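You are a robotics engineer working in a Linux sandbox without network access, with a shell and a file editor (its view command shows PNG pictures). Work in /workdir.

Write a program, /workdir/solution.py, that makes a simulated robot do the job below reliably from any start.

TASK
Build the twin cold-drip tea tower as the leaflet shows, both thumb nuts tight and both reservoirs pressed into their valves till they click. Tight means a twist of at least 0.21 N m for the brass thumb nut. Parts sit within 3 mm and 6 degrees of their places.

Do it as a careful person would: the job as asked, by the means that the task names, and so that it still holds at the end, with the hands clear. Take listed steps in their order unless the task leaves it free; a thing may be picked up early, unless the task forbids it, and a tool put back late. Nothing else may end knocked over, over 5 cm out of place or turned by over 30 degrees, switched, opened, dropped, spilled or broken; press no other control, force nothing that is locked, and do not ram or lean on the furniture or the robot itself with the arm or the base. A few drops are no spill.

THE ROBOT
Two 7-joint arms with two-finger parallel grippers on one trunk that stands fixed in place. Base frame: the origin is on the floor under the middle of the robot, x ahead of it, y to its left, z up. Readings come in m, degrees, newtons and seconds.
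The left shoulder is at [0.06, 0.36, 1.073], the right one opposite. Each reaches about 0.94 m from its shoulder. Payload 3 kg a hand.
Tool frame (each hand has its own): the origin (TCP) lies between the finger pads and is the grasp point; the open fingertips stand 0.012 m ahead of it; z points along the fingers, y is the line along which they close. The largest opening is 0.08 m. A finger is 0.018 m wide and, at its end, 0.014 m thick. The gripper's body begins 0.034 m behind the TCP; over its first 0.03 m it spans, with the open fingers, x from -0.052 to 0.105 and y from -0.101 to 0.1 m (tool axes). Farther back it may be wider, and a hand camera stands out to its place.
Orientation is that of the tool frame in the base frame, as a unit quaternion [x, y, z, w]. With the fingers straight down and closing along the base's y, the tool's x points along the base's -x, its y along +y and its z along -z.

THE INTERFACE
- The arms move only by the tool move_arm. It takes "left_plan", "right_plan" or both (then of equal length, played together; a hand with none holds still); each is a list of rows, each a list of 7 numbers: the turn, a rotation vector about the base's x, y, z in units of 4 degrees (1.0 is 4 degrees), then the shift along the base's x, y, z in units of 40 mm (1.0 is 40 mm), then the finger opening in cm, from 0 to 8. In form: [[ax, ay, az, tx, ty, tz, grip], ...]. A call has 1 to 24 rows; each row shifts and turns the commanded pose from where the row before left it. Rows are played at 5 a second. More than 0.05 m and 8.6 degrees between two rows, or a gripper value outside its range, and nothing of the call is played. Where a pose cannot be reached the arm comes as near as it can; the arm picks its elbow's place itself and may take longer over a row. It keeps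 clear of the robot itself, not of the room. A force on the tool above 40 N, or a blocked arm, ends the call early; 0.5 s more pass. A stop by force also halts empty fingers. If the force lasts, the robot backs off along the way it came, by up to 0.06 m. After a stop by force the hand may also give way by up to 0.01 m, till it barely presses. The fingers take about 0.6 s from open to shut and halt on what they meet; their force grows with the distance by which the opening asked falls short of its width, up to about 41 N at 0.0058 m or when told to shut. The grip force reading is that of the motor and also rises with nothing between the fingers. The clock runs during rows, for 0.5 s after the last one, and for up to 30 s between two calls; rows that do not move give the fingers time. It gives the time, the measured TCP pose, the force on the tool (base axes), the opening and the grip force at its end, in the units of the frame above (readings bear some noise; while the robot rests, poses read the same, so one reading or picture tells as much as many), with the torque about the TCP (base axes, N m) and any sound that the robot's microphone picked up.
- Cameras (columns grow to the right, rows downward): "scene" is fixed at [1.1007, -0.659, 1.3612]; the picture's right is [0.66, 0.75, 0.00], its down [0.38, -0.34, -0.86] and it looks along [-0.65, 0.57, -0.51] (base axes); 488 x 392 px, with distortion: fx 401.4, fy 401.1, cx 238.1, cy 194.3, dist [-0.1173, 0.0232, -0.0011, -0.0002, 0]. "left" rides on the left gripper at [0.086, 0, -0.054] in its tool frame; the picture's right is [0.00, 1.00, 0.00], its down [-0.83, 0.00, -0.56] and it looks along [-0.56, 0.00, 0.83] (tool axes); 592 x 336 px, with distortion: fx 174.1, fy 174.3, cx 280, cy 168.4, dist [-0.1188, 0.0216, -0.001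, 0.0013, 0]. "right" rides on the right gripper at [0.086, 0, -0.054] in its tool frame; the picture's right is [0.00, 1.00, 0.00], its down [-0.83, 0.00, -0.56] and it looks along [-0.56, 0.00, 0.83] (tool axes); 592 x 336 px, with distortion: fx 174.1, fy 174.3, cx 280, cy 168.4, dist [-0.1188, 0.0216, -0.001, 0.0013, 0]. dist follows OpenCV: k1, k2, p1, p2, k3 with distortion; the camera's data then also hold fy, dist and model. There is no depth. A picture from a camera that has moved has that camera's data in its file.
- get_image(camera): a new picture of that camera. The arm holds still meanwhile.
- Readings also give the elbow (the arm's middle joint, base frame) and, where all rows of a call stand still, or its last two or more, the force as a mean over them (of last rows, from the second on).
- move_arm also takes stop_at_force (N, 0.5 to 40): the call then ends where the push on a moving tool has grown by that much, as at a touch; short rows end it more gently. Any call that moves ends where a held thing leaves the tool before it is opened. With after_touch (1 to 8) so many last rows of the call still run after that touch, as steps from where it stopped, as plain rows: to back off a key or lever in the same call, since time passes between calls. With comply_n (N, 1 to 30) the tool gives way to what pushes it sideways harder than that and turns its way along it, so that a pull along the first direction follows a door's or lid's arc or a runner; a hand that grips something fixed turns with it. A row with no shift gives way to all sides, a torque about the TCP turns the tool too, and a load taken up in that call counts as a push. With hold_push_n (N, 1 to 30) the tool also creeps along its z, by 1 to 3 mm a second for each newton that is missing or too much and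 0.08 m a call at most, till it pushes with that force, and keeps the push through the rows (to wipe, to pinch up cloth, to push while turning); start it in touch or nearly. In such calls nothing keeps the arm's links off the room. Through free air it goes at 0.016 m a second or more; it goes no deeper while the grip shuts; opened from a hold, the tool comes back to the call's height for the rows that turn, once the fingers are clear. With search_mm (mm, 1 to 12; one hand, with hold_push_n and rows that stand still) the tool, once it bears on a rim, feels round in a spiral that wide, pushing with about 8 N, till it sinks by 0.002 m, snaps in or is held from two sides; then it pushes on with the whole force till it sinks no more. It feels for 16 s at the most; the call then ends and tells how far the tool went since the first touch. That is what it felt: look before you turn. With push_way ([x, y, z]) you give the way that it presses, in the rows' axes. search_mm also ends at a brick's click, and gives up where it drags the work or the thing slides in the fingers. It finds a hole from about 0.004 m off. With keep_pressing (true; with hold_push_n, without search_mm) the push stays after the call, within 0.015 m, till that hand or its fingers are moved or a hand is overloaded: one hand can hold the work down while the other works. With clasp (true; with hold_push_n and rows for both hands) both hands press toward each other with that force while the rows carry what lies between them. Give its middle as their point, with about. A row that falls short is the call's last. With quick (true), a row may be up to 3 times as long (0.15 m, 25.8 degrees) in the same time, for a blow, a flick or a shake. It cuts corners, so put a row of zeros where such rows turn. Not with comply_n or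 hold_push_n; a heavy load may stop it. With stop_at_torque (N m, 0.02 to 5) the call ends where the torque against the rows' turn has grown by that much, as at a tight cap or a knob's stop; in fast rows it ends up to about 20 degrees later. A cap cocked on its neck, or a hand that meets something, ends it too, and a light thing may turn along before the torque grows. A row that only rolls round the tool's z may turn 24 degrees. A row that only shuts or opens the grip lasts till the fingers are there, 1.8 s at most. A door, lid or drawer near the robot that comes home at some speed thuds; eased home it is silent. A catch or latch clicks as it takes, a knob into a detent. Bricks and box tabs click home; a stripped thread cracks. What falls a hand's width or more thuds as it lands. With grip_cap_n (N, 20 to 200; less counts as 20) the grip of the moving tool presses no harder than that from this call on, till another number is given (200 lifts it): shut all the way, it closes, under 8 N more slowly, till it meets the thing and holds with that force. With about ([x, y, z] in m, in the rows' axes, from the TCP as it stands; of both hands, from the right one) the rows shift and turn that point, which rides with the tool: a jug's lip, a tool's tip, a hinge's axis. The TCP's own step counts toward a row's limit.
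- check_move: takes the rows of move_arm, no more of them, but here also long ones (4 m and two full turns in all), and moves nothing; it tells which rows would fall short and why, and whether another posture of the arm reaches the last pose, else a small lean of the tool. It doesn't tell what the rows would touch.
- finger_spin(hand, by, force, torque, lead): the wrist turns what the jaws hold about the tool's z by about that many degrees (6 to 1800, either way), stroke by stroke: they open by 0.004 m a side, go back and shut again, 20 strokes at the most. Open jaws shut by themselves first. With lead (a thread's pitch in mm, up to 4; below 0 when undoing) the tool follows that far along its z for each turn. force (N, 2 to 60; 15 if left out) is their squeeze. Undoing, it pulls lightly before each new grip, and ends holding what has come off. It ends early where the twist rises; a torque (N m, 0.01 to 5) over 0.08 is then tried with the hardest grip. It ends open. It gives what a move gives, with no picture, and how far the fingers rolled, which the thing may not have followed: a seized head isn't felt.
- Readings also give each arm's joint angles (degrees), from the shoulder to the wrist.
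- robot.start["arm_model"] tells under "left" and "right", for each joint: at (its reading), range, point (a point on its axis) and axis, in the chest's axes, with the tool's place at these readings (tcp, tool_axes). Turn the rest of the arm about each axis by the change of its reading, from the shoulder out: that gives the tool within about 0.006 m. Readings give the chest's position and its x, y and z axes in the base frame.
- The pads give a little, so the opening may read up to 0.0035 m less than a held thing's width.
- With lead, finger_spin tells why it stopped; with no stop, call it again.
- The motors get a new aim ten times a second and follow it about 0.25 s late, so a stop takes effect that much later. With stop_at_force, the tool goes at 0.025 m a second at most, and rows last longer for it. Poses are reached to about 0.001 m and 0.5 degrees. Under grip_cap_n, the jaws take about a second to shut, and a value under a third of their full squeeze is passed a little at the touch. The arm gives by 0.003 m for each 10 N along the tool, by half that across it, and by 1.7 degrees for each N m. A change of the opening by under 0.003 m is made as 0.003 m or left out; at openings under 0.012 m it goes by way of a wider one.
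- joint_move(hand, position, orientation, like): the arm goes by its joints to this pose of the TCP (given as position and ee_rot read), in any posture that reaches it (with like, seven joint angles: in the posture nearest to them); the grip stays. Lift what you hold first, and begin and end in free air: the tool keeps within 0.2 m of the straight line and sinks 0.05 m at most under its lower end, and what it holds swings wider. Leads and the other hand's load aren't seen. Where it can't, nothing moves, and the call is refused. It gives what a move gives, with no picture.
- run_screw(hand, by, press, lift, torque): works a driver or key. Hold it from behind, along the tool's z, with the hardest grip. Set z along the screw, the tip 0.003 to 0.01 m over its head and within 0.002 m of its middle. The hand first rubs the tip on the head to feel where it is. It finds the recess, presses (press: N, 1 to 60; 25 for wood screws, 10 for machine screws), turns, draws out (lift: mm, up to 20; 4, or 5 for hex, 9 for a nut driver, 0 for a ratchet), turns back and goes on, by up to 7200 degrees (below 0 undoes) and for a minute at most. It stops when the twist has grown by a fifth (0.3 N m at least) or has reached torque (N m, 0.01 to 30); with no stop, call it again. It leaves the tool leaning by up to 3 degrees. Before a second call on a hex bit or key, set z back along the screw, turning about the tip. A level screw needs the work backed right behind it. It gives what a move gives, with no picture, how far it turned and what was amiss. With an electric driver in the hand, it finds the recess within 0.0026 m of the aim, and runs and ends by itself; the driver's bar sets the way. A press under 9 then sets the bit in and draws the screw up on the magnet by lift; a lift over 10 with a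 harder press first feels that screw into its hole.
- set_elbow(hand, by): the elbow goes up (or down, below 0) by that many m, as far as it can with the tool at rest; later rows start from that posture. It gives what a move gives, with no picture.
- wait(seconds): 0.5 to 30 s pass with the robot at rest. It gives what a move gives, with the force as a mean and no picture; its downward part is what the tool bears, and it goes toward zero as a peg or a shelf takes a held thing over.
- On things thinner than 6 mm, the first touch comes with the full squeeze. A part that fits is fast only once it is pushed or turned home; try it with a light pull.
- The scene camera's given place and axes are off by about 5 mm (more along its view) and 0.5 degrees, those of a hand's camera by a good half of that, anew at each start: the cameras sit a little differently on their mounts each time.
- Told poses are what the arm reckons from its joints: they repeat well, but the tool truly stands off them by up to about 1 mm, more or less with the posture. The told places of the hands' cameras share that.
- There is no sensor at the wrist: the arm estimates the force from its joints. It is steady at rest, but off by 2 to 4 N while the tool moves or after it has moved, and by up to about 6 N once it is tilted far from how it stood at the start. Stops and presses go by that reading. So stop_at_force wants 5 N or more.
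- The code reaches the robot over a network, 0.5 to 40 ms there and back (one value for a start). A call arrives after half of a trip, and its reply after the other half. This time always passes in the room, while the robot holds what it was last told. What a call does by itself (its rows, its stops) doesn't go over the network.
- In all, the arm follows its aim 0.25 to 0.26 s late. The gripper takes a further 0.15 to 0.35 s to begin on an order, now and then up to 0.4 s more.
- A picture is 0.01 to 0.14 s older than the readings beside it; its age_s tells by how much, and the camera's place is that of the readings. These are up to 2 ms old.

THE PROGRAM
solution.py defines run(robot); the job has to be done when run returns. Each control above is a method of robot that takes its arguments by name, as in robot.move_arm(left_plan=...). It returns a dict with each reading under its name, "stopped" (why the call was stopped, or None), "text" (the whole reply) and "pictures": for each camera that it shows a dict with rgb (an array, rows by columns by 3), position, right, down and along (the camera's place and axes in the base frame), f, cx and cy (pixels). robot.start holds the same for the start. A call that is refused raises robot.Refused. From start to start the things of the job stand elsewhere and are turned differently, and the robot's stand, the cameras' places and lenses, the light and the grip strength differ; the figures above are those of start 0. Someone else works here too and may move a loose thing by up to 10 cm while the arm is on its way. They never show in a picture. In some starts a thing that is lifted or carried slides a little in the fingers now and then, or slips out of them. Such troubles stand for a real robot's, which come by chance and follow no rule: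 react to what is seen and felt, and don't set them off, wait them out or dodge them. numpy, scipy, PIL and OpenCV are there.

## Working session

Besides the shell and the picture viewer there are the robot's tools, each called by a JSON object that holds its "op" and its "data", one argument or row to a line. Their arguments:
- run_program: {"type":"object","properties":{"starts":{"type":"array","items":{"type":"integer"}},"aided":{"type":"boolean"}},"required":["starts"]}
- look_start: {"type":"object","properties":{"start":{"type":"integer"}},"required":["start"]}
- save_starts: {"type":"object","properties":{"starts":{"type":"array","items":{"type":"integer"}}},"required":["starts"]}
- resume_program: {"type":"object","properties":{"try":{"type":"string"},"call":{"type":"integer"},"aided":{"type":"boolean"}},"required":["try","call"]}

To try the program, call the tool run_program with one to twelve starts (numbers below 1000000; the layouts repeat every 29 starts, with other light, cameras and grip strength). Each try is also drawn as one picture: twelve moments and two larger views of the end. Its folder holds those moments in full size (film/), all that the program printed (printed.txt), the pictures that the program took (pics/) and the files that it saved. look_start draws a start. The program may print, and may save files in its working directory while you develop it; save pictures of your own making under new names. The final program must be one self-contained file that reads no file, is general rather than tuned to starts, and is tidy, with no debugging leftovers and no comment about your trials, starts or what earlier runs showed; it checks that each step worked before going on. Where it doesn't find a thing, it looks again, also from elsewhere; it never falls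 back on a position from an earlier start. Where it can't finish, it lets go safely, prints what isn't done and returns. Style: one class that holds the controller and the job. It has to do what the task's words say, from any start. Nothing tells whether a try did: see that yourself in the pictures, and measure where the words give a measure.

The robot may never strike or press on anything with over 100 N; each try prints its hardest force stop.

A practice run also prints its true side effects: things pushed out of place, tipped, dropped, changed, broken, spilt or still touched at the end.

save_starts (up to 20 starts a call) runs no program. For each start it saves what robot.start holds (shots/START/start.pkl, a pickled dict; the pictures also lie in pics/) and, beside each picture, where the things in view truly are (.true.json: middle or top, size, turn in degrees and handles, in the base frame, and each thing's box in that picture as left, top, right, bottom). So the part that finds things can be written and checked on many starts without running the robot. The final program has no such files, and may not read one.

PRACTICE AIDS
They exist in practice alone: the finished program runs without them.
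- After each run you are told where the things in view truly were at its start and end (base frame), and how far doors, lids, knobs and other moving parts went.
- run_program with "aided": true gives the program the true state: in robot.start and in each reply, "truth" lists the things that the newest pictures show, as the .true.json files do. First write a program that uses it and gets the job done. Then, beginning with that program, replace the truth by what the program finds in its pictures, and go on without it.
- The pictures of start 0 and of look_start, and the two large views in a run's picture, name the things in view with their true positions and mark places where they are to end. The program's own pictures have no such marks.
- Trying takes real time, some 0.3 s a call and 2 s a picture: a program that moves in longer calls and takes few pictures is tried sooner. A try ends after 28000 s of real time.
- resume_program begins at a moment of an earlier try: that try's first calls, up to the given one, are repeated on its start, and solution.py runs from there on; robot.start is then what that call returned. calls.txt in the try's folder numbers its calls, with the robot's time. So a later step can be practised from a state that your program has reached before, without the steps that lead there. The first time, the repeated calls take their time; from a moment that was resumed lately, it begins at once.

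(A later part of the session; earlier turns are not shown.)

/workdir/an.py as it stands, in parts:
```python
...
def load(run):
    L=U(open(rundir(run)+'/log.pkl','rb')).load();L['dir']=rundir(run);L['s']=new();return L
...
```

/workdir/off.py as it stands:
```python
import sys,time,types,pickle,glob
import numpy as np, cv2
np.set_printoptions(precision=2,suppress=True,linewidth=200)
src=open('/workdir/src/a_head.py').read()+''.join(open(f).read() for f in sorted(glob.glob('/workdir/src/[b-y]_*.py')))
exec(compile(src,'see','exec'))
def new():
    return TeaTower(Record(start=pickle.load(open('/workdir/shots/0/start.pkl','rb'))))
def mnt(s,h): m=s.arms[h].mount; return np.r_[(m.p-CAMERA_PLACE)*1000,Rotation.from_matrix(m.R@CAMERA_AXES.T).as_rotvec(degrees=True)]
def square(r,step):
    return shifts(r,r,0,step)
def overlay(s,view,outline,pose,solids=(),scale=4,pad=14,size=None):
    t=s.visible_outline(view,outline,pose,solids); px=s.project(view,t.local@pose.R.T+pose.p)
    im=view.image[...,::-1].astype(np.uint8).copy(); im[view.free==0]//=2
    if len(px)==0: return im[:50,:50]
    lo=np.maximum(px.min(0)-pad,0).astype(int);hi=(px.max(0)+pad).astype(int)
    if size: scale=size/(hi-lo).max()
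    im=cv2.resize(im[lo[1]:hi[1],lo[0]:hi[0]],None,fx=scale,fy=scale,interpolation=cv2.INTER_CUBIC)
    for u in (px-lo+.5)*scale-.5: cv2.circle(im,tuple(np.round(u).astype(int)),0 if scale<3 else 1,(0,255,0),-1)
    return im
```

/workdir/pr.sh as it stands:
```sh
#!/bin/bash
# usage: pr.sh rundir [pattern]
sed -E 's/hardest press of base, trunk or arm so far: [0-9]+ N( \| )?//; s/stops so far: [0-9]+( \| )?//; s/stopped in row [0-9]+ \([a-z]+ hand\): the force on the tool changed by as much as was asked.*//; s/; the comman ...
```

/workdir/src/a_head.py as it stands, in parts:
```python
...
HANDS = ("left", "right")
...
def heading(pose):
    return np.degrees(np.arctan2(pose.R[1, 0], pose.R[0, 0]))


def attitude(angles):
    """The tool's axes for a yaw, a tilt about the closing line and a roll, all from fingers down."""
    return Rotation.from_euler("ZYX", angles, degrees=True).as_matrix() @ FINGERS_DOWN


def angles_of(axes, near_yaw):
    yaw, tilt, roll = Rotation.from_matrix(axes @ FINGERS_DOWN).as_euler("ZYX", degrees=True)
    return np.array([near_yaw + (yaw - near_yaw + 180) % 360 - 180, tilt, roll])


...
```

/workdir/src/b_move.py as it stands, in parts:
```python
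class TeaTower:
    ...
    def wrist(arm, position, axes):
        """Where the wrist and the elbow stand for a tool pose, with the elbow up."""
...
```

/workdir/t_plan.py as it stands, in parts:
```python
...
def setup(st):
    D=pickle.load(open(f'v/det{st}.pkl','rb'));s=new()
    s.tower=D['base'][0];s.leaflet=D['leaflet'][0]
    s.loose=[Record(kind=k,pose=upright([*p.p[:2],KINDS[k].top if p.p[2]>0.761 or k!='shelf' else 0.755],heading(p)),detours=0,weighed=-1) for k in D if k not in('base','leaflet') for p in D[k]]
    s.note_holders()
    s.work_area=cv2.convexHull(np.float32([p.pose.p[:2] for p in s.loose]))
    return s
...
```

```bash
cd /workdir; ls runs | tr '\n' ' '; echo; grep -l "left the tool" runs/*/printed.txt runs/*/calls.txt; for r in 30 32 36 39; do echo == $r; ./pr.sh 021_start$r 'TAKE|Setback|END|left the tool|set_elbow' | cut -c1-190; done
```

```text
003_start1 004_start0 005_start0 006_start0 007_start29 008_start58 009_start0 009_start1 009_start10 009_start11 009_start2 009_start3 009_start4 009_start5 009_start6 009_start7 009_start8 009_start9 010_start12 010_start13 010_start14 010_start15 010_start16 010_start17 010_start18 010_start19 010_start20 011_start21 011_start22 011_start23 011_start24 011_start25 011_start26 011_start27 011_start28 012_start0 013_start0 014_start0 015_start0 016_start0 017_start0 018_start0 019_start0 020_start0 021_start30 021_start32 021_start36 021_start39 
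runs/021_start32/printed.txt
runs/021_start36/printed.txt
== 30
TAKE #35 t45 real117 beaker left [ 277. -183.  806.] tilt 0 along 0 aside 0 roll 0 yaws -68 -41 gap 14.1 
TAKE #62 t99 real226 beaker right [ 761. -241.  806.] tilt 24 along 0 aside 0 roll 0 yaws -46 44 gap 18.4 
TAKE #89 t137 real313 shelf left [615. 166. 766.] tilt 0 along 35 aside 0 roll 0 yaws -177 0 gap 4.2 
TAKE #133 t211 real485 brew glass left [528.  48. 832.] tilt 0 along 0 aside 0 roll 0 yaws -58 -41 gap 21.1 
TAKE #161 t248 real572 brew glass left [638.  45. 832.] tilt 0 along 0 aside 0 roll 0 yaws -61 -42 gap 19.4 
TAKE #189 t285 real680 filter right [ 372. -202.  804.] tilt 0 along 0 aside 0 roll 0 yaws 27 36 gap 5.0 
TAKE #219 t327 real783 filter right [ 626. -201.  804.] tilt 0 along 0 aside 0 roll 0 yaws 40 35 gap 5.0 
TAKE #248 t369 real882 spacer left [695. -14. 832.] tilt 0 along 0 aside 0 roll 0 yaws -11 -52 gap 5.0 
TAKE #281 t418 real997 spacer left [770. -34. 832.] tilt -16 along 0 aside 0 roll 0 yaws -29 -37 gap 7.7 
Setback: a move ended early (stopped in row 7 (left hand): the arm was blocked (forearm on something outside)).
TAKE #307 t446 real1068 spacer right [770. -33. 832.] tilt 0 along 0 aside 0 roll 0 yaws 25 28 gap 5.0 
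TAKE #339 t502 real1203 shelf left [612. 252. 766.] tilt -20 along -95 aside -5 roll 4 yaws 2 -180 gap 5.0 
END #385 t573 real1379 filled 10
== 32
TAKE #35 t44 real122 beaker right [ 391. -177.  806.] tilt 24 along 0 aside 0 roll 0 yaws 41 33 gap 17.8 
TAKE #60 t97 real219 beaker left [874.  63. 805.] tilt -32 along 0 aside 0 roll 0 yaws -44 -41 gap 15.4 
TAKE #88 t136 real319 shelf left [674. 182. 767.] tilt 0 along 25 aside 0 roll 0 yaws 2 -5 gap 5.0 
TAKE #143 t234 real572 brew glass left [602.  45. 832.] tilt 0 along 0 aside 0 roll 0 yaws -54 -41 gap 20.0 
   #156 move_arm: stopped in row 5 (left hand): the held thing left the tool
Setback: a move ended early (stopped in row 5 (left hand): the held thing left the tool).
TAKE #174 t270 real664 brew glass right [602.  46. 833.] tilt 0 along 0 aside 0 roll 0 yaws 41 29 gap 19.1 
TAKE #202 t325 real786 brew glass right [697.  37. 832.] tilt 0 along 0 aside 0 roll 0 yaws 40 29 gap 19.8 
TAKE #230 t361 real893 reservoir right [ 804. -130.  821.] tilt 24 along 0 aside 0 roll 0 yaws -79 116 gap 13.3 spot [699.  37. 843.]
TAKE #251 t407 real999 nut right [ 884. -154.  757.] tilt -32 along 0 aside 0 roll 0 yaws 58 136 gap 3.1 spot [ 400. -180.  757.]
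TAKE #272 t441 real1072 filter right [ 707. -222.  804.] tilt 0 along 0 aside 0 roll 0 yaws 40 29 gap 5.0 
TAKE #302 t483 real1174 filter right [ 562. -189.  804.] tilt 0 along 0 aside 0 roll 0 yaws 55 29 gap 5.0 
TAKE #331 t521 real1272 spacer left [800. -25. 832.] tilt -16 along 0 aside 0 roll 0 yaws -3 -35 gap 7.7 
TAKE #364 t569 real1403 spacer left [884. -14. 831.] tilt -40 along -4 aside 0 roll 0 yaws -16 -45 gap 9.9 
TAKE #398 t621 real1571 shelf left [671. 268. 768.] tilt -20 along -95 aside -11 roll 8 yaws 2 -5 gap 3.1 
Setback: the shelf does not go in.
Setback: a move ended early (stopped in row 6 (left hand): the arm was blocked (forearm on something outside)).
Setback: a move ended early (stopped in row 2 (left hand): the arm was blocked (forearm on something outside)).
TAKE #504 t848 real2326 shelf left [667. 264. 770.] tilt 10 along -95 aside -11 roll 8 yaws -1 -7 gap 5.7 
Setback: the shelf found nothing to rest on.
Setback: a move ended early (stopped in row 9 (left hand): the arm was blocked (forearm on something outside)).
Setback: a move ended early (stopped in row 1 (left hand): the arm was blocked (forearm on something outside)).
TAKE #577 t985 real2707 shelf left [668. 267. 765.] tilt 20 along -95 aside -11 roll 12 yaws 1 -6 gap 3.1 
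Setback: the fingers closed on 0 mm instead of a shelf.
TAKE #605 t1028 real2787 shelf left [673. 274. 769.] tilt 10 along 95 aside -11 roll 8 yaws -3 -186 gap 2.1 
END #650 t1105 real2962 filled 10
== 36
TAKE #35 t44 real110 beaker right [ 317. -197.  805.] tilt 24 along 0 aside 0 roll 0 yaws 56 36 gap 17.8 
TAKE #60 t88 real203 beaker right [788. -95. 805.] tilt 8 along 0 aside 0 roll 0 yaws -44 39 gap 5.2 
Setback: the beaker is not where it was.
TAKE #84 t113 real266 beaker right [ 874. -112.  805.] tilt -32 along 0 aside 0 roll 0 yaws 49 83 gap 3.6 
   #97 move_arm: stopped in row 4 (right hand): the held thing left the tool
Setback: a move ended early (stopped in row 4 (right hand): the held thing left the tool).
Setback: no beaker can be reached.
Setback: no beaker can be reached.
Setback: no beaker can be reached.
Setback: no beaker can be reached.
Setback: no beaker can be reached.
Setback: no beaker can be reached.
Setback: no beaker can be reached.
Setback: a move ended early (stopped in row 7 (left hand): the arm was blocked (forearm on something outside)).
Setback: a move ended early (stopped in row 1 (left hand): the arm was blocked (forearm on something outside)).
Setback: a move ended early (stopped in row 2 (left hand): the arm was blocked (forearm on something outside)).
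END #225 t364 real792 filled 1
== 39
TAKE #35 t45 real119 beaker left [ 408. -108.  807.] tilt -8 along 0 aside 0 roll 0 yaws -53 -47 gap 16.4 
Setback: a move ended early (stopped in row 3 (left hand): the arm was blocked (forearm on something outside)).
TAKE #82 t120 real291 beaker left [ 409. -108.  807.] tilt -8 along 0 aside 0 roll 0 yaws -53 -47 gap 16.3 
Setback: the beaker is not where it was.
TAKE #106 t163 real367 beaker left [368. -77. 806.] tilt 0 along 0 aside 0 roll 0 yaws -75 -35 gap 20.0 
TAKE #133 t217 real485 beaker right [ 796. -110.  806.] tilt -24 along 0 aside 0 roll 0 yaws 35 217 gap 19.7 
TAKE #162 t260 real580 shelf left [648. 277. 767.] tilt 0 along 25 aside 0 roll 0 yaws -2 1 gap 4.5 
TAKE #219 t371 real901 shelf left [591.   4. 867.] tilt 0 along 25 aside 0 roll 0 yaws 1 1 gap 18.3 
Setback: the shelf is not where it was.
TAKE #242 t391 real960 shelf left [519. 395. 755.] tilt 10 along 25 aside -11 roll 12 yaws -36 1 gap 3.2 
Setback: the shelf is not where it was.
TAKE #264 t434 real1048 shelf left [524. 394. 755.] tilt 10 along 25 aside -11 roll 12 yaws -36 1 gap 2.9 
Setback: the shelf is not where it was.
TAKE #286 t476 real1141 shelf left [515. 388. 765.] tilt 10 along 15 aside -11 roll 8 yaws -33 1 gap 5.7 
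Setback: the shelf is not where it was.
TAKE #308 t519 real1228 shelf left [511. 387. 768.] tilt 10 along 15 aside -5 roll 8 yaws -33 1 gap 4.9 
Setback: the shelf is not where it was.
TAKE #331 t562 real1320 shelf left [494. 357. 757.] tilt 0 along 35 aside 5 roll -4 yaws -156 1 gap 13.4 
Setback: a move ended early (stopped in row 17 (left hand): the arm was blocked (forearm on something outside)).
Setback: a move ended early (stopped in row 7 (left hand): the arm was blocked).
TAKE #351 t603 real1416 shelf left [500. 364. 755.] tilt 0 along 35 aside 5 roll -4 yaws -157 1 gap 6.3 
Setback: the shelf is not where it was.
TAKE #374 t651 real1525 shelf left [496. 348. 757.] tilt 0 along 35 aside 0 roll 0 yaws -151 1 gap 15.9 
Setback: the shelf is not where it was.
Setback: a move ended early (stopped in row 7 (left hand): the arm was blocked).
END #384 t690 real1576 filled 2
```

```bash
cd /workdir; cat > t_elb.py <<'E'
from an import *
L=load(sys.argv[1]);s=L['s']
for n,name,k,r in L['calls'][:int(sys.argv[2])]:
    for h in HANDS:
        if h+'_plan' in k or k.get('hand')==h:
            if len(sys.argv)>3 and h!=sys.argv[3]: continue
            a=s.arms[h];p=np.array(r[h+'_position']);R=Rotation.from_quat(r[h+'_ee_rot']).as_matrix()
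            w=s.wrist(a,p,R);e=np.array(r[h+'_elbow'])
            print(n,name[:5],h[0],(p*1e3).round(),angles_of(R,0).round(),'elb',(e*1e3).round(),'dev',((e-w.elbow)*1e3).round(),np.round(r[h+'_joint angles']),'t%.0f'%r['t'])
E
OMP_NUM_THREADS=1 python t_elb.py 021_start30 130 left
```

```text
1 move_ l [ 483.  194. 1080.] [0. 0. 0.] elb [  45.  350. 1399.] dev [ -5. -14.  -0.] [ 12. -17.   9. 135.   3.  61.  19.] t1
3 move_ l [ 340.  160. 1060.] [ 0.  0. -0.] elb [ -69.  384. 1372.] dev [-30. -47.  -4.] [ 20. -38.  15. 154.  10.  63.  27.] t4
6 move_ l [ 451.  160. 1061.] [0. 0. 0.] elb [  33.  348. 1398.] dev [-10. -21.  -1.] [ 14. -18.  13. 140.   5.  58.  23.] t6
9 move_ l [ 560.  161. 1060.] [0. 0. 0.] elb [ 132.  331. 1390.] dev [ 0. -0. -0.] [ 11.  -1.  11. 121.   0.  60.  22.] t8
12 move_ l [ 671.  160. 1060.] [0. 0. 0.] elb [ 226.  318. 1351.] dev [ 3. 11. -0.] [10. 17.  9. 98. -3. 66. 20.] t10
15 move_ l [ 771.  161. 1060.] [0. 0. 0.] elb [ 311.  302. 1273.] dev [ 3. 11. -1.] [10. 38.  8. 66. -5. 77. 18.] t12
19 move_ l [ 478.  -34. 1081.] [-45. -15.  -0.] elb [ 104.  310. 1393.] dev [-4. -5.  0.] [ 20.  -3.  23. 125.   3.  42.  -4.] t21
21 move_ l [ 513.  -30. 1081.] [-90.   0.   0.] elb [ 166.  289. 1374.] dev [10. 11. -0.] [ 20.   9.  22. 107.  -4.  65. -47.] t24
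23 move_ l [ 448. -133. 1080.] [-135.   25.    0.] elb [ 179.  231. 1348.] dev [32. 17. -4.] [ 34.  19.  28.  95. -33.  78. -64.] t26
25 move_ l [ 603.  -69. 1081.] [-180.   -0.   -0.] elb [ 260.  265. 1313.] dev [32. 38. -7.] [  14.   30.   32.   80.  -16.   75. -133.] t29
27 move_ l [ 469.  370. 1179.] [ 0. -0. -0.] elb [  -9.  316. 1389.] dev [  3. -42.  -3.] [-18. -28.  14. 130.   7.  78.  -8.] t34
37 move_ l [ 276. -184. 1037.] [-68.   0.   0.] elb [ 165.  262. 1366.] dev [58. 21. -8.] [ 14.  15.  58. 112. -15.  61.  10.] t66
38 set_e l [ 276. -184. 1037.] [-68.   0.   0.] elb [ 135.  252. 1372.] dev [28. 10. -2.] [ 33.  10.  37. 113.  -7.  59.   5.] t67
39 move_ l [ 276. -184.  939.] [-68.   0.   0.] elb [ 169.  225. 1350.] dev [48. 19. -5.] [ 36.  19.  34. 118. -14.  47.  10.] t69
41 move_ l [ 278. -182.  839.] [-68.  -0.  -0.] elb [ 205.  189. 1311.] dev [65. 28. -9.] [ 40.  30.  28. 119. -23.  36.  16.] t71
43 move_ l [ 278. -182.  830.] [-68.   0.   0.] elb [ 207.  184. 1306.] dev [65. 28. -9.] [ 41.  31.  27. 119. -24.  36.  16.] t72
44 move_ l [ 279. -184.  800.] [-68.  -0.   0.] elb [ 216.  171. 1289.] dev [ 68.  30. -10.] [ 42.  35.  25. 118. -27.  33.  18.] t74
46 move_ l [ 278. -183.  799.] [-68.  -0.   0.] elb [ 215.  171. 1289.] dev [ 67.  30. -10.] [ 42.  35.  25. 118. -27.  33.  18.] t76
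48 move_ l [ 278. -183.  834.] [-68.   0.   0.] elb [ 205.  186. 1308.] dev [64. 28. -9.] [ 40.  30.  27. 119. -24.  36.  16.] t78
49 move_ l [ 278. -183. 1084.] [-68.   0.   0.] elb [ 122.  261. 1378.] dev [19.  8. -1.] [ 33.   7.  37. 109.  -5.  65.   3.] t80
50 move_ l [ 602. -109. 1084.] [-41.   0.  -0.] elb [ 261.  229. 1294.] dev [22. 24. -4.] [ 26.  34.  22.  71. -12.  78.   6.] t83
52 move_ l [ 553.  -67. 1083.] [-41.   0.   0.] elb [ 213.  265. 1345.] dev [20. 21. -2.] [21. 20. 23. 92. -8. 70.  5.] t85
53 move_ l [552. -67. 850.] [-41.   0.   0.] elb [ 279.  236. 1282.] dev [33. 38. -5.] [ 23.  36.  20. 103. -17.  44.  11.] t88
55 move_ l [552. -66. 831.] [-41.   0.   0.] elb [ 285.  233. 1273.] dev [34. 39. -6.] [ 24.  38.  19. 103. -18.  42.  11.] t90
57 move_ l [552. -66. 827.] [-41.   0.   0.] elb [ 286.  233. 1271.] dev [33. 40. -6.] [ 24.  39.  19. 103. -18.  41.  11.] t92
58 move_ l [552. -66. 820.] [-41.   0.   0.] elb [ 288.  231. 1268.] dev [33. 40. -6.] [ 24.  39.  18. 103. -18.  41.  11.] t94
59 move_ l [552. -66. 820.] [-41.   0.   0.] elb [ 288.  231. 1268.] dev [33. 40. -6.] [ 24.  39.  18. 103. -18.  41.  11.] t96
60 move_ l [552. -66. 850.] [-41.   0.   0.] elb [ 278.  237. 1283.] dev [32. 38. -5.] [ 23.  36.  20. 104. -17.  43.  10.] t97
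61 move_ l [552. -66. 880.] [-41.   0.   0.] elb [ 268.  243. 1296.] dev [31. 36. -5.] [ 22.  33.  20. 104. -16.  46.  10.] t99
63 move_ l [ 552.  -66. 1037.] [-41.   0.   0.] elb [ 221.  265. 1341.] dev [22. 25. -2.] [20. 21. 24. 97. -9. 64.  6.] t100
64 move_ l [ 471.  371. 1181.] [-0.  0. -0.] elb [  -9.  355. 1392.] dev [ 0. -3. -0.] [ -3. -27.   1. 130.   1.  77.  -2.] t103
92 move_ l [ 582.  166. 1037.] [-178.   -0.   -0.] elb [ 155.  324. 1383.] dev [-1. -0. -0.] [  22.    4.   -2.  119.   -0.   57. -157.] t153
93 move_ l [582. 166. 907.] [-178.    0.   -0.] elb [ 210.  303. 1357.] dev [-0. -1. -0.] [  21.   15.   -1.  126.    0.   40. -157.] t155
95 move_ l [580. 164. 807.] [-178.    0.    0.] elb [ 262.  281. 1317.] dev [-2. -3.  0.] [  22.   27.   -1.  126.    2.   27. -158.] t158
97 move_ l [580. 165. 798.] [-178.   -0.   -0.] elb [ 268.  278. 1311.] dev [-1. -3. -0.] [  22.   28.   -1.  125.    1.   27. -158.] t158
98 move_ l [580. 165. 767.] [-178.   -0.   -0.] elb [ 284.  273. 1294.] dev [-1. -3. -0.] [  22.   33.   -1.  124.    1.   24. -158.] t160
100 move_ l [580. 165. 767.] [-177.   -0.   -0.] elb [ 284.  273. 1294.] dev [-1. -3. -0.] [  22.   33.   -1.  124.    1.   24. -157.] t162
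102 move_ l [581. 165. 802.] [-177.   -0.   -0.] elb [ 266.  281. 1314.] dev [-1. -1.  0.] [  21.   28.   -1.  125.    0.   28. -157.] t164
103 move_ l [ 580.  165. 1041.] [-177.   -0.   -0.] elb [ 153.  325. 1384.] dev [-0. -0.  0.] [  19.    3.    1.  119.   -0.   58. -156.] t166
104 move_ l [ 436.   13. 1041.] [ 0.  0. -0.] elb [  98.  316. 1394.] dev [-4. -5. -0.] [ 26.  -5.  16. 128.   2.  56.  42.] t171
105 move_ l [ 436.   13. 1041.] [ 0.  0. -0.] elb [  98.  316. 1394.] dev [-4. -5. -0.] [ 26.  -5.  16. 128.   2.  56.  42.] t172
107 move_ l [ 660.   16. 1043.] [ 1.  0. -0.] elb [ 252.  259. 1317.] dev [ 5.  6. -1.] [26. 27.  5. 85. -2. 68. 32.] t174
108 move_ l [ 660.   15. 1040.] [ 1. -0. -0.] elb [ 252.  259. 1317.] dev [ 4.  7. -0.] [26. 27.  5. 85. -2. 67. 32.] t176
110 move_ l [ 660.   15. 1043.] [ 1. -0. -0.] elb [ 252.  259. 1317.] dev [ 4.  7. -0.] [26. 27.  5. 85. -2. 68. 32.] t177
111 move_ l [ 658. -144. 1043.] [ 1. -0. -1.] elb [ 294.  170. 1198.] dev [3. 4. 0.] [37. 53.  6. 42. -5. 85. 42.] t178
112 move_ l [ 658. -143. 1039.] [ 1. -0. -1.] elb [ 294.  171. 1201.] dev [ 4.  4. -1.] [37. 52.  6. 44. -5. 84. 42.] t180
114 move_ l [ 658. -143. 1044.] [ 1. -0. -1.] elb [ 294.  170. 1198.] dev [ 3.  4. -0.] [37. 53.  6. 42. -5. 85. 42.] t181
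115 move_ l [ 437. -147. 1044.] [ 0. -0. -1.] elb [ 168.  237. 1355.] dev [10.  8. -1.] [ 43.  16.  11. 102.  -3.  62.  56.] t182
116 move_ l [ 437. -147. 1040.] [ 0. -0. -1.] elb [ 169.  236. 1355.] dev [11.  8.  0.] [ 43.  16.  11. 102.  -3.  61.  56.] t184
118 move_ l [ 437. -147. 1044.] [ 0. -0. -1.] elb [ 169.  237. 1355.] dev [11.  8. -1.] [ 43.  16.  11. 102.  -3.  62.  56.] t185
119 move_ l [ 546.  -65. 1043.] [ 0.  4. -0.] elb [ 207.  248. 1342.] dev [ 6.  8. -0.] [34. 20.  8. 95.  0. 68. 41.] t186
120 move_ l [ 546.  -66. 1032.] [ 0.  4. -0.] elb [ 209.  246. 1340.] dev [ 7.  8. -1.] [34. 20.  8. 96.  0. 66. 41.] t188
122 move_ l [ 546.  -66. 1013.] [ 0.  3. -1.] elb [ 212.  245. 1338.] dev [ 7.  8. -1.] [34. 21.  8. 98.  0. 62. 41.] t190
124 move_ l [ 546.  -66. 1010.] [ 0.  4. -1.] elb [ 213.  244. 1337.] dev [ 7.  8. -0.] [34. 22.  8. 98.  0. 63. 41.] t192
125 move_ l [547. -66. 986.] [ 0.  4. -1.] elb [ 219.  240. 1332.] dev [ 8.  9. -0.] [ 34.  23.   8. 100.   0.  60.  41.] t197
126 move_ l [547. -66. 985.] [ 0.  4. -1.] elb [ 219.  240. 1332.] dev [ 8.  9. -0.] [ 34.  23.   8. 100.   0.  60.  41.] t198
127 move_ l [547. -66. 889.] [ 0.  4. -1.] elb [ 246.  221. 1303.] dev [10. 11. -0.] [ 34.  31.   7. 103.  -1.  49.  41.] t203
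128 move_ l [547. -66. 873.] [ 0.  4. -1.] elb [ 251.  218. 1297.] dev [10. 12. -0.] [ 34.  32.   7. 103.  -1.  47.  41.] t204
129 move_ l [547. -67. 869.] [ 0.  3. -1.] elb [ 252.  216. 1295.] dev [10. 12. -0.] [ 34.  33.   7. 103.  -1.  47.  41.] t207
130 move_ l [547. -67. 869.] [ 0.  3. -1.] elb [ 252.  216. 1295.] dev [10. 11. -0.] [ 34.  33.   7. 103.  -1.  47.  41.] t208
131 move_ l [547. -66. 899.] [ 0.  3. -1.] elb [ 243.  224. 1307.] dev [10. 12. -0.] [ 34.  30.   7. 103.  -1.  50.  41.] t209
132 move_ l [546. -66. 928.] [ 0.  3. -1.] elb [ 234.  230. 1317.] dev [ 9. 11. -0.] [ 34.  27.   7. 102.  -1.  53.  41.] t211
134 move_ l [ 547.  -66. 1038.] [ 0.  3. -1.] elb [ 208.  248. 1342.] dev [7. 8. 0.] [34. 20.  8. 96.  0. 66. 41.] t212
135 move_ l [ 529.   49. 1038.] [-58.  -0.   0.] elb [ 150.  305. 1382.] dev [ 2.  3. -0.] [ 24.   4.  10. 118.  -1.  57. -24.] t214
136 move_ l [529.  49. 965.] [-58.   0.   0.] elb [ 178.  293. 1370.] dev [ 6.  8. -0.] [ 24.  10.  10. 123.  -3.  48. -22.] t216
138 move_ l [529.  48. 865.] [-58.  -0.  -0.] elb [ 226.  271. 1340.] dev [ 9. 15. -0.] [ 24.  21.   9. 125.  -5.  35. -20.] t218
140 move_ l [529.  49. 856.] [-58.  -0.  -0.] elb [ 231.  269. 1336.] dev [10. 15. -1.] [ 24.  22.   9. 125.  -6.  34. -20.] t219
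141 move_ l [529.  49. 826.] [-58.  -0.  -0.] elb [ 246.  261. 1323.] dev [11. 17. -0.] [ 25.  26.   8. 124.  -7.  30. -20.] t221
143 move_ l [529.  49. 826.] [-58.  -0.  -0.] elb [ 246.  261. 1322.] dev [11. 17. -1.] [ 25.  26.   8. 124.  -7.  30. -19.] t223
145 move_ l [528.  49. 861.] [-58.  -0.  -0.] elb [ 228.  270. 1338.] dev [10. 15. -1.] [ 24.  21.   9. 125.  -6.  34. -20.] t225
146 move_ l [ 529.   49. 1100.] [-58.  -0.  -0.] elb [ 135.  312. 1387.] dev [ 0.  2. -0.] [ 22.   1.  12. 113.  -0.  66. -24.] t227
147 move_ l [ 601. -109. 1100.] [-41.  -0.   0.] elb [ 250.  219. 1298.] dev [12. 13. -1.] [32. 32. 13. 70. -7. 79.  3.] t229
149 move_ l [ 552.  -67. 1099.] [-41.  -0.   0.] elb [ 200.  259. 1350.] dev [10. 12. -0.] [29. 18. 14. 91. -4. 71.  3.] t230
150 move_ l [552. -67. 967.] [-41.  -0.   0.] elb [ 225.  241. 1329.] dev [12. 14. -0.] [ 31.  24.  11. 102.  -5.  55.   3.] t232
152 move_ l [552. -67. 948.] [-41.  -0.  -0.] elb [ 231.  238. 1324.] dev [13. 14. -0.] [ 31.  25.  11. 103.  -5.  52.   4.] t234
154 move_ l [553. -67. 945.] [-41.  -0.   0.] elb [ 232.  237. 1322.] dev [13. 15. -1.] [ 32.  26.  10. 102.  -6.  52.   4.] t236
155 move_ l [553. -67. 921.] [-41.  -0.   0.] elb [ 239.  233. 1315.] dev [14. 16. -1.] [ 32.  28.  10. 103.  -6.  49.   4.] t241
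156 move_ l [553. -67. 920.] [-41.  -0.   0.] elb [ 239.  232. 1314.] dev [14. 15. -1.] [ 32.  28.  10. 103.  -6.  49.   4.] t242
157 move_ l [553. -67. 917.] [-41.  -0.   0.] elb [ 240.  232. 1313.] dev [14. 16. -1.] [ 32.  28.  10. 103.  -6.  49.   4.] t244
158 move_ l [553. -67. 917.] [-41.  -0.   0.] elb [ 240.  232. 1313.] dev [14. 16. -1.] [ 32.  28.  10. 103.  -6.  49.   4.] t246
159 move_ l [552. -67. 947.] [-41.  -0.  -0.] elb [ 231.  238. 1323.] dev [13. 15. -1.] [ 31.  26.  11. 102.  -6.  52.   4.] t247
160 move_ l [553. -67. 977.] [-41.  -0.   0.] elb [ 223.  243. 1331.] dev [12. 14. -0.] [ 31.  23.  11. 101.  -5.  56.   3.] t248
162 move_ l [ 553.  -67. 1038.] [-41.  -0.  -0.] elb [ 209.  252. 1343.] dev [11. 12. -1.] [31. 20. 12. 97. -4. 63.  3.] t250
163 move_ l [ 638.   46. 1038.] [-61.  -0.  -0.] elb [ 233.  283. 1339.] dev [ 7. 13. -1.] [ 20.  21.  10.  95.  -4.  64. -30.] t251
164 move_ l [638.  46. 966.] [-61.  -0.   0.] elb [ 251.  276. 1324.] dev [ 9. 15. -1.] [ 20.  25.  10. 100.  -5.  55. -29.] t253
166 move_ l [638.  45. 866.] [-61.  -0.   0.] elb [ 284.  263. 1290.] dev [10. 19. -1.] [ 20.  34.   9. 102.  -7.  44. -28.] t255
168 move_ l [638.  46. 856.] [-61.  -0.  -0.] elb [ 288.  262. 1286.] dev [11. 20. -1.] [ 20.  35.   9. 102.  -7.  43. -28.] t256
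169 move_ l [638.  46. 826.] [-61.  -0.  -0.] elb [ 298.  257. 1272.] dev [11. 20. -1.] [ 21.  38.   8. 102.  -8.  40. -28.] t258
171 move_ l [638.  46. 826.] [-61.  -0.   0.] elb [ 298.  257. 1272.] dev [11. 20. -1.] [ 21.  38.   8. 102.  -8.  40. -28.] t260
173 move_ l [638.  46. 862.] [-61.  -0.   0.] elb [ 285.  263. 1288.] dev [10. 20. -2.] [ 20.  34.   9. 102.  -7.  44. -28.] t262
174 move_ l [ 638.   47. 1101.] [-61.  -0.  -0.] elb [ 224.  287. 1346.] dev [ 7. 12. -0.] [ 19.  19.  12.  89.  -4.  72. -30.] t263
175 move_ l [ 517. -112. 1101.] [-42.  -0.   0.] elb [ 197.  245. 1346.] dev [13. 13. -1.] [33. 19. 16. 90. -5. 72.  7.] t266
177 move_ l [ 468.  -66. 1100.] [-42.  -0.   0.] elb [ 145.  283. 1379.] dev [5. 6. 0.] [ 31.   6.  16. 107.  -2.  67.   6.] t267
178 move_ l [468. -66. 968.] [-42.  -0.   0.] elb [ 181.  261. 1360.] dev [14. 13. -0.] [ 31.  14.  16. 116.  -5.  50.   8.] t269
180 move_ l [468. -67. 949.] [-42.  -0.   0.] elb [ 189.  256. 1355.] dev [16. 15. -0.] [ 31.  16.  16. 117.  -6.  47.   8.] t271
182 move_ l [468. -67. 945.] [-43.  -0.   0.] elb [ 190.  255. 1354.] dev [16. 15. -0.] [ 31.  16.  16. 117.  -6.  47.   8.] t272
183 move_ l [468. -67. 922.] [-43.  -0.   0.] elb [ 199.  249. 1347.] dev [17. 17. -1.] [ 32.  19.  15. 118.  -7.  44.   8.] t278
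184 move_ l [468. -67. 921.] [-43.  -0.   0.] elb [ 200.  249. 1346.] dev [18. 17. -1.] [ 32.  19.  15. 118.  -7.  44.   8.] t279
185 move_ l [468. -67. 918.] [-43.  -0.   0.] elb [ 201.  248. 1345.] dev [18. 17. -2.] [ 32.  19.  15. 118.  -7.  44.   9.] t280
186 move_ l [468. -67. 918.] [-43.  -0.   0.] elb [ 201.  248. 1345.] dev [18. 17. -2.] [ 32.  19.  15. 118.  -7.  44.   9.] t282
187 move_ l [468. -67. 947.] [-43.  -0.   0.] elb [ 189.  255. 1354.] dev [15. 14. -1.] [ 31.  16.  16. 117.  -6.  47.   8.] t283
188 move_ l [468. -67. 978.] [-43.  -0.   0.] elb [ 178.  263. 1361.] dev [13. 13. -1.] [ 31.  14.  16. 116.  -5.  51.   7.] t285
190 move_ l [ 468.  -67. 1038.] [-43.  -0.   0.] elb [ 159.  274. 1372.] dev [ 9.  9. -0.] [ 30.   9.  17. 112.  -3.  59.   6.] t286
191 move_ l [ 471.  371. 1181.] [ 0. -0. -1.] elb [ -10.  378. 1391.] dev [-0. 21. -1.] [  6. -27.  -7. 130.  -2.  77.   1.] t289
```

```bash
cd /workdir; cat > t_e2.py <<'E'
from t_plan import *
s=new();a=s.arms['left'];print(a.shoulder)
for z in (1.06,1.14):
  for tilt in (0,16,32):
    print('z',z,'tilt',tilt)
    for y in (0.3,0.22,0.15,0.08,0.0,-0.08):
        print('  y%.2f'%y,[round(1e3*s.wrist(a,np.array([x,y,z]),attitude([np.degrees(np.arctan2(y-.36,x-.06)),-tilt*-1,0])).elbow[1]) for x in (0.25,0.3,0.35,0.4,0.45,0.5)])
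for st in range(29):
    s=setup(st);print(st,'wall %.0f'%(1e3*(s.leaflet.p[1]+.22)),'tower',(s.tower.p[:2]*1e3).round(),[(p.kind[:4],*(p.pose.p[:2]*1e3).round().astype(int).tolist()) for p in s.loose if p.pose.p[0]<0.5 and p.pose.p[1]>0])
E
OMP_NUM_THREADS=1 python t_e2.py; cat t_blk.py
```

```text
[0.06 0.36 1.07]
z 1.06 tilt 0
  y0.30 [444, 416, 396, 381, 370, 362]
  y0.22 [505, 459, 424, 396, 375, 359]
  y0.15 [502, 459, 422, 392, 367, 347]
  y0.08 [466, 431, 399, 371, 347, 327]
  y0.00 [406, 381, 356, 333, 312, 293]
  y-0.08 [340, 323, 304, 286, 268, 252]
z 1.06 tilt 16
  y0.30 [426, 400, 383, 370, 361, 354]
  y0.22 [466, 427, 396, 373, 356, 342]
  y0.15 [454, 417, 387, 362, 341, 325]
  y0.08 [415, 386, 360, 336, 316, 299]
  y0.00 [356, 335, 315, 295, 278, 261]
  y-0.08 [292, 277, 261, 246, 230, 215]
z 1.06 tilt 32
  y0.30 [405, 383, 369, 359, 352, 346]
  y0.22 [425, 392, 368, 349, 336, 325]
  y0.15 [403, 374, 349, 329, 313, 300]
  y0.08 [361, 338, 317, 299, 283, 269]
  y0.00 [302, 286, 269, 254, 239, 225]
  y-0.08 [239, 227, 214, 201, 187, 173]
z 1.14 tilt 0
  y0.30 [441, 416, 397, 383, 373, 364]
  y0.22 [503, 462, 429, 402, 381, 365]
  y0.15 [506, 466, 431, 401, 376, 356]
  y0.08 [477, 444, 412, 384, 358, 336]
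  y0.00 [423, 397, 372, 347, 324, 303]
  y-0.08 [358, 339, 319, 299, 279, 260]
z 1.14 tilt 16
  y0.30 [426, 402, 385, 373, 364, 356]
  y0.22 [469, 432, 402, 379, 361, 347]
  y0.15 [462, 426, 396, 370, 348, 331]
  y0.08 [427, 398, 371, 346, 324, 305]
  y0.00 [370, 348, 326, 305, 285, 266]
  y-0.08 [305, 288, 271, 253, 234, 216]
z 1.14 tilt 32
  y0.30 [408, 387, 372, 362, 354, 348]
  y0.22 [432, 400, 375, 355, 340, 328]
  y0.15 [414, 384, 359, 337, 319, 304]
  y0.08 [375, 350, 327, 307, 288, 272]
  y0.00 [315, 297, 278, 260, 242, 225]
  y-0.08 [248, 234, 219, 202, 184, 155]
0 wall 507 tower [512. -63.] [('valv', 440, 45), ('lid', 333, 62), ('lid', 370, 204)]
1 wall 531 tower [509. -63.] [('valv', 437, 42), ('lid', 299, 16), ('lid', 300, 125)]
2 wall 528 tower [514. -60.] [('valv', 434, 55), ('lid', 345, 87), ('lid', 304, 196)]
3 wall 541 tower [606. -76.] [('lid', 390, 34), ('lid', 486, 173)]
4 wall 536 tower [518. -57.] [('valv', 440, 68), ('lid', 319, 155)]
5 wall 524 tower [ 556. -100.] [('valv', 467, 29), ('lid', 357, 19), ('lid', 445, 125)]
6 wall 533 tower [501. -70.] [('valv', 439, 56), ('lid', 323, 72)]
7 wall 540 tower [524. -53.] [('valv', 429, 67), ('lid', 329, 67), ('lid', 390, 190)]
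8 wall 534 tower [518. -84.] [('brew', 491, 35), ('valv', 402, 52), ('lid', 265, 55), ('lid', 288, 157)]
9 wall 544 tower [516. -61.] [('valv', 442, 43), ('lid', 342, 213), ('lid', 445, 207)]
10 wall 634 tower [592.  10.] [('lid', 394, 135), ('lid', 405, 328)]
11 wall 525 tower [565. -55.] [('valv', 494, 57), ('lid', 387, 69), ('lid', 442, 166)]
12 wall 536 tower [544. -72.] [('filt', 374, 47), ('nut', 489, 141), ('valv', 492, 46), ('lid', 364, 158), ('lid', 445, 248)]
13 wall 541 tower [502. -77.] [('brew', 496, 35), ('valv', 406, 31), ('lid', 304, 22), ('lid', 324, 135)]
14 wall 524 tower [511. -66.] [('beak', 283, 71), ('valv', 412, 65), ('lid', 327, 181)]
15 wall 529 tower [522. -69.] [('valv', 444, 64), ('lid', 287, 62), ('lid', 404, 183)]
16 wall 536 tower [610. -64.] [('lid', 404, 64), ('lid', 417, 174)]
17 wall 517 tower [514. -70.] [('beak', 319, 154), ('brew', 481, 47), ('valv', 391, 41), ('lid', 295, 49), ('lid', 433, 218)]
18 wall 575 tower [573. -11.] [('valv', 483, 105), ('rese', 373, 21), ('lid', 341, 144), ('lid', 416, 285)]
19 wall 534 tower [498. -64.] [('valv', 427, 50), ('lid', 345, 207), ('lid', 448, 186)]
20 wall 533 tower [526. -71.] [('valv', 424, 63), ('lid', 315, 210), ('lid', 409, 186)]
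21 wall 536 tower [494. -55.] [('nut', 397, 211), ('valv', 447, 59), ('lid', 308, 94), ('lid', 300, 246)]
22 wall 528 tower [494. -74.] [('valv', 451, 55), ('lid', 360, 66), ('lid', 311, 227)]
23 wall 529 tower [509. -55.] [('beak', 352, 87), ('valv', 448, 54), ('lid', 342, 179)]
24 wall 538 tower [501. -62.] [('brew', 496, 60), ('valv', 406, 62), ('lid', 306, 33), ('lid', 313, 144)]
25 wall 585 tower [494. -34.] [('valv', 443, 95), ('lid', 291, 59), ('lid', 342, 281)]
26 wall 570 tower [561.  -5.] [('filt', 351, 23), ('valv', 481, 108), ('lid', 368, 153), ('lid', 468, 213)]
27 wall 531 tower [501. -69.] [('valv', 446, 53), ('lid', 293, 21), ('lid', 322, 146)]
28 wall 494 tower [525. -51.] [('valv', 434, 62), ('lid', 333, 10), ('lid', 400, 192)]
from an import *
for run in sys.argv[1:]:
    L=load(run);C=L['calls'];print(run)
    for k,c in enumerate(C):
        if c[3]['stopped'] and 'blocked' in c[3]['stopped']:
            h='left' if 'left' in c[3]['stopped'] else 'right'
            for d in C[k-1:k+1]:
                r=d[3];print('  ',d[0],d[1],'p',r[h+'_position'],angles_of(Rotation.from_quat(r[h+'_ee_rot']).as_matrix(),0).round(),'elbow',r[h+'_elbow'],'j',r[h+'_joint angles'],'B' if d is c else '')
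```

```bash
cd /workdir; export OMP_NUM_THREADS=1; python t_blk.py 021_start30 021_start32 021_start36 021_start39 008_start58 2>&1 | cut -c1-200; python - <<'E'
from an import *
for r in ('30','32','36','39'):
    L=load('021_start'+r);f=[f for f in L['log'] if f['what']=='fit' and f['by']=='survey'][0];print(r,f['result'].p,heading(f['result']),f['result'].quality, 'max elbow y unblocked',sorted([round(c[3]['left_elbow'][1],3) for c in L['calls'] if not c[3]['stopped']])[-4:])
E
cat shots/0/pics/000_scene.true.json | head -c 2500
```

```text
021_start30
   288 move_arm p [0.7701, -0.0327, 0.8679] [-29. -16.   0.] elbow [0.3348, 0.227, 1.1882] j [23.6, 54.9, 7.7, 69.5, -9.0, 40.0, 4.2] 
   289 move_arm p [0.7721, -0.0318, 0.8454] [-29. -17.  -0.] elbow [0.3399, 0.225, 1.1751] j [23.7, 57.3, 7.4, 68.5, -9.1, 38.1, 4.3] B
021_start32
   485 move_arm p [0.5734, 0.2677, 1.0801] [ -2. -26.   0.] elbow [0.0679, 0.401, 1.397] j [37.6, -16.3, -27.2, 141.7, -23.4, 29.2, 25.9] 
   486 move_arm p [0.4304, 0.2003, 1.0681] [ -2. -13.   0.] elbow [-0.003, 0.4409, 1.3831] j [40.1, -32.0, -14.9, 152.6, -17.8, 48.5, 35.7] B
   487 move_arm p [0.432, 0.1981, 1.0794] [ -2. -12.   0.] elbow [-0.0059, 0.4428, 1.382] j [40.2, -32.7, -14.5, 151.3, -17.2, 50.5, 35.4] 
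   488 move_arm p [0.4107, 0.1897, 1.0728] [ -1. -10.   1.] elbow [-0.015, 0.435, 1.382] j [37.4, -33.3, -9.4, 152.4, -12.9, 52.7, 35.0] B
   558 move_arm p [0.573, 0.2661, 1.0807] [1. 9. 4.] elbow [0.146, 0.3421, 1.3881] j [30.5, 1.0, -19.8, 114.1, -1.3, 75.0, 11.9] 
   559 move_arm p [0.3149, 0.1463, 1.0589] [ 1. -0.  1.] elbow [-0.0358, 0.4509, 1.372] j [42.2, -38.5, -1.9, 156.1, -2.0, 62.8, 42.8] B
   559 move_arm p [0.3149, 0.1463, 1.0589] [ 1. -0.  1.] elbow [-0.0358, 0.4509, 1.372] j [42.2, -38.5, -1.9, 156.1, -2.0, 62.8, 42.8] 
   560 move_arm p [0.3153, 0.1467, 1.0704] [1. 0. 1.] elbow [-0.0449, 0.444, 1.3711] j [39.3, -38.9, 0.8, 154.7, -0.1, 65.0, 41.1] B
021_start36
   220 move_arm p [0.7398, 0.1454, 1.0799] [ 0. -0. -0.] elbow [0.261, 0.1971, 1.2721] j [-125.5, -43.4, 122.7, 72.4, 35.7, 81.9, 0.8] 
   221 move_arm p [0.4988, 0.152, 1.0679] [-0. -1.  1.] elbow [0.135, 0.4451, 1.3789] j [-88.4, 23.0, 118.9, 130.2, -23.7, 63.1, 43.3] B
   221 move_arm p [0.4988, 0.152, 1.0679] [-0. -1.  1.] elbow [0.135, 0.4451, 1.3789] j [-88.4, 23.0, 118.9, 130.2, -23.7, 63.1, 43.3] 
   222 move_arm p [0.4966, 0.1503, 1.0788] [-0. -1.  1.] elbow [0.1261, 0.437, 1.383] j [-92.2, 21.6, 123.0, 129.4, -21.6, 64.3, 42.0] B
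   223 move_arm p [0.4965, 0.1502, 1.0788] [-0. -1.  1.] elbow [0.1261, 0.437, 1.383] j [-92.1, 21.6, 122.9, 129.4, -21.6, 64.3, 41.9] 
   224 move_arm p [0.4841, 0.1498, 1.0767] [-1. -1.  2.] elbow [0.1172, 0.4379, 1.3848] j [-96.5, 21.8, 127.7, 131.5, -21.2, 63.9, 42.1] B
   224 move_arm p [0.4841, 0.1498, 1.0767] [-1. -1.  2.] elbow [0.1172, 0.4379, 1.3848] j [-96.5, 21.8, 127.7, 131.5, -21.2, 63.9, 42.1] 
   225 move_arm p [0.4825, 0.1584, 1.0807] [-1. -1.  2.] elbow [0.1082, 0.4371, 1.387] j [-101.2, 21.8, 131.5, 132.1, -20.3, 64.2, 40.5] B
021_start39
   53 move_arm p [0.6345, 0.0077, 0.851] [-48.  -7.   0.] elbow [0.306, 0.2881, 1.2751] j [8.9, 38.0, 24.0, 103.9, -21.3, 35.2, -3.5] 
   55 move_arm p [0.6348, 0.0086, 0.8402] [-47.  -8.   0.] elbow [0.3099, 0.286, 1.2699] j [9.4, 39.1, 23.2, 103.7, -21.8, 34.1, -2.8] B
   332 move_arm p [0.8094, 0.1841, 1.0598] [ 0.  0. -0.] elbow [0.3589, 0.333, 1.203] j [-6.1, 55.9, 45.9, 44.6, -36.4, 89.8, 24.5] 
   333 move_arm p [0.5553, 0.2951, 1.047] [-116.    0.   -2.] elbow [0.1572, 0.532, 1.3331] j [-84.7, 37.9, 102.5, 125.6, -39.7, 71.9, -78.9] B
   335 move_arm p [0.4693, 0.3694, 1.1807] [ 0. -0.  0.] elbow [0.0099, 0.508, 1.3599] j [-128.7, 38.3, 139.7, 128.7, -23.9, 83.0, 20.8] 
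   336 move_arm p [0.3517, 0.2078, 1.0946] [ 0. -0.  1.] elbow [0.02, 0.5511, 1.335] j [-114.5, 48.5, 148.2, 151.2, -24.7, 74.5, 50.6] B
   382 move_arm p [0.469, 0.3706, 1.181] [0. 0. 0.] elbow [0.0062, 0.4931, 1.3658] j [-132.9, 36.2, 142.3, 128.8, -21.3, 82.1, 18.6] 
   383 move_arm p [0.3543, 0.2102, 1.0956] [ 0. -0.  0.] elbow [0.019, 0.552, 1.334] j [-114.9, 48.6, 147.9, 151.0, -24.6, 74.6, 49.9] B
   383 move_arm p [0.3543, 0.2102, 1.0956] [ 0. -0.  0.] elbow [0.019, 0.552, 1.334] j [-114.9, 48.6, 147.9, 151.0, -24.6, 74.6, 49.9] 
   384 move_arm p [0.361, 0.2187, 1.0979] [0. 0. 1.] elbow [0.018, 0.55, 1.335] j [-115.7, 48.3, 147.5, 150.2, -25.0, 75.3, 48.4] B
Traceback (most recent call last):
  File "/workdir/t_blk.py", line 3, in <module>
    L=load(run);C=L['calls'];print(run)
  File "/workdir/an.py", line 9, in load
    L=U(open(rundir(run)+'/log.pkl','rb')).load();L['dir']=rundir(run);L['s']=new();return L
                                                  ~^^^^^^^
TypeError: list indices must be integers or slices, not str
30 [0.5  0.31 0.74] -1.9461882341160202 0.787257019438445 max elbow y unblocked [0.377, 0.377, 0.378, 0.384]
32 [0.59 0.32 0.74] 0.13793115469034634 0.8654970760233918 max elbow y unblocked [0.436, 0.443, 0.446, 0.446]
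36 [0.52 0.32 0.74] -0.7876791073434324 0.8975155279503105 max elbow y unblocked [0.394, 0.398, 0.406, 0.437]
39 [0.59 0.41 0.74] 0.08147228838924506 0.7712833545108005 max elbow y unblocked [0.512, 0.515, 0.531, 0.533]
{"time_s": 0.0, "things": [{"name": "tower base", "centre": [0.512, -0.06, 0.865], "size": [0.27, 0.11, 0.25], "yaw": 2.0, "tilt": 0, "foot_top_z": [0.74, 0.99], "box": [211, 132, 318, 270]}, {"name": "tower shelf", "centre": [0.553, 0.146, 0.759], "size": [0.26, 0.052, 0.015], "yaw": -1.0, "tilt": 0, "foot_top_z": [0.752, 0.767], "box": [285, 184, 371, 233]}, {"name": "glass beaker", "centre": [0.308, -0.19, 0.773], "size": [0.056, 0.056, 0.066], "yaw": 11.0, "tilt": 0, "foot_top_z": [0.74, 0.806], "box": [162, 195, 185, 226]}, {"name": "amber brew glass", "centre": [0.53, 0.05, 0.791], "size": [0.054, 0.054, 0.082], "yaw": 2.0, "tilt": 0, "foot_top_z": [0.75, 0.832], "box": [287, 187, 309, 216]}, {"name": "white filter", "centre": [0.386, -0.223, 0.772], "size": [0.045, 0.045, 0.064], "yaw": -7.0, "tilt": 0, "foot_top_z": [0.74, 0.804], "box": [172, 217, 190, 244]}, {"name": "brass spacer", "centre": [0.689, -0.034, 0.786], "size": [0.018, 0.017, 0.092], "yaw": 0.0, "tilt": 0, "foot_top_z": [0.74, 0.832], "box": [321, 230, 332, 252]}, {"name": "black drip valve", "centre": [0.44, 0.048, 0.77], "size": [0.034, 0.034, 0.043], "yaw": 2.0, "tilt": 0, "foot_top_z": [0.749, 0.792], "box": [266, 190, 278, 201]}, {"name": "wooden lid", "centre": [0.333, 0.064, 0.754], "size": [0.058, 0.058, 0.028], "yaw": -79.0, "tilt": 0, "foot_top_z": [0.74, 0.768], "box": [241, 184, 260, 196]}, {"name": "tower shelf", "centre": [0.555, 0.232, 0.759], "size": [0.26, 0.052, 0.015], "yaw": -1.0, "tilt": 0, "foot_top_z": [0.752, 0.767], "box": [305, 175, 389, 220]}, {"name": "glass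 beaker", "centre": [0.673, -0.205, 0.773], "size": [0.056, 0.056, 0.066], "yaw": -126.0, "tilt": 0, "foot_top_z": [0.74, 0.806], "box": [253, 264, 281, 306]}, {"name": "amber brew glass", "centre": [0.623, 0.05, 0.791], "size": [0.054, 0.054, 0.082], "yaw": -3.0, "tilt": 0, "foot_top_z": [0.75, 0.832], "box": [314, 200, 339, 231]}, {"name": "white filter", "centre": [0.836, -0.026, 0.772], "size": [0.045, 0.045, 0.064], "yaw": 119.0, "tilt": 0, "foot_top_z": [0.74, 0.804], "box": [369, 271, 392, 303]}, {"name": "brass spacer", "centre": [0.783, -0.106, 0.786], "size": [0.018, 0.017, 0.092], "yaw": -17.0, "tilt": 0, "foot_top_z": [0.74, 0.832], "box": [332, 265, 348, 304]}, {"name": "black drip valve", "centre": [0.713, 0.046, 0.77], "size": [0.034, 0.034, 0.043], "yaw": -3.0, "tilt": 0, "foot_top_z": [0.749, 0.792], "box": [346, 232, 362, 247]}, {"name": "wooden lid", "centre": [0.371, 0.205, 0.754], "
```

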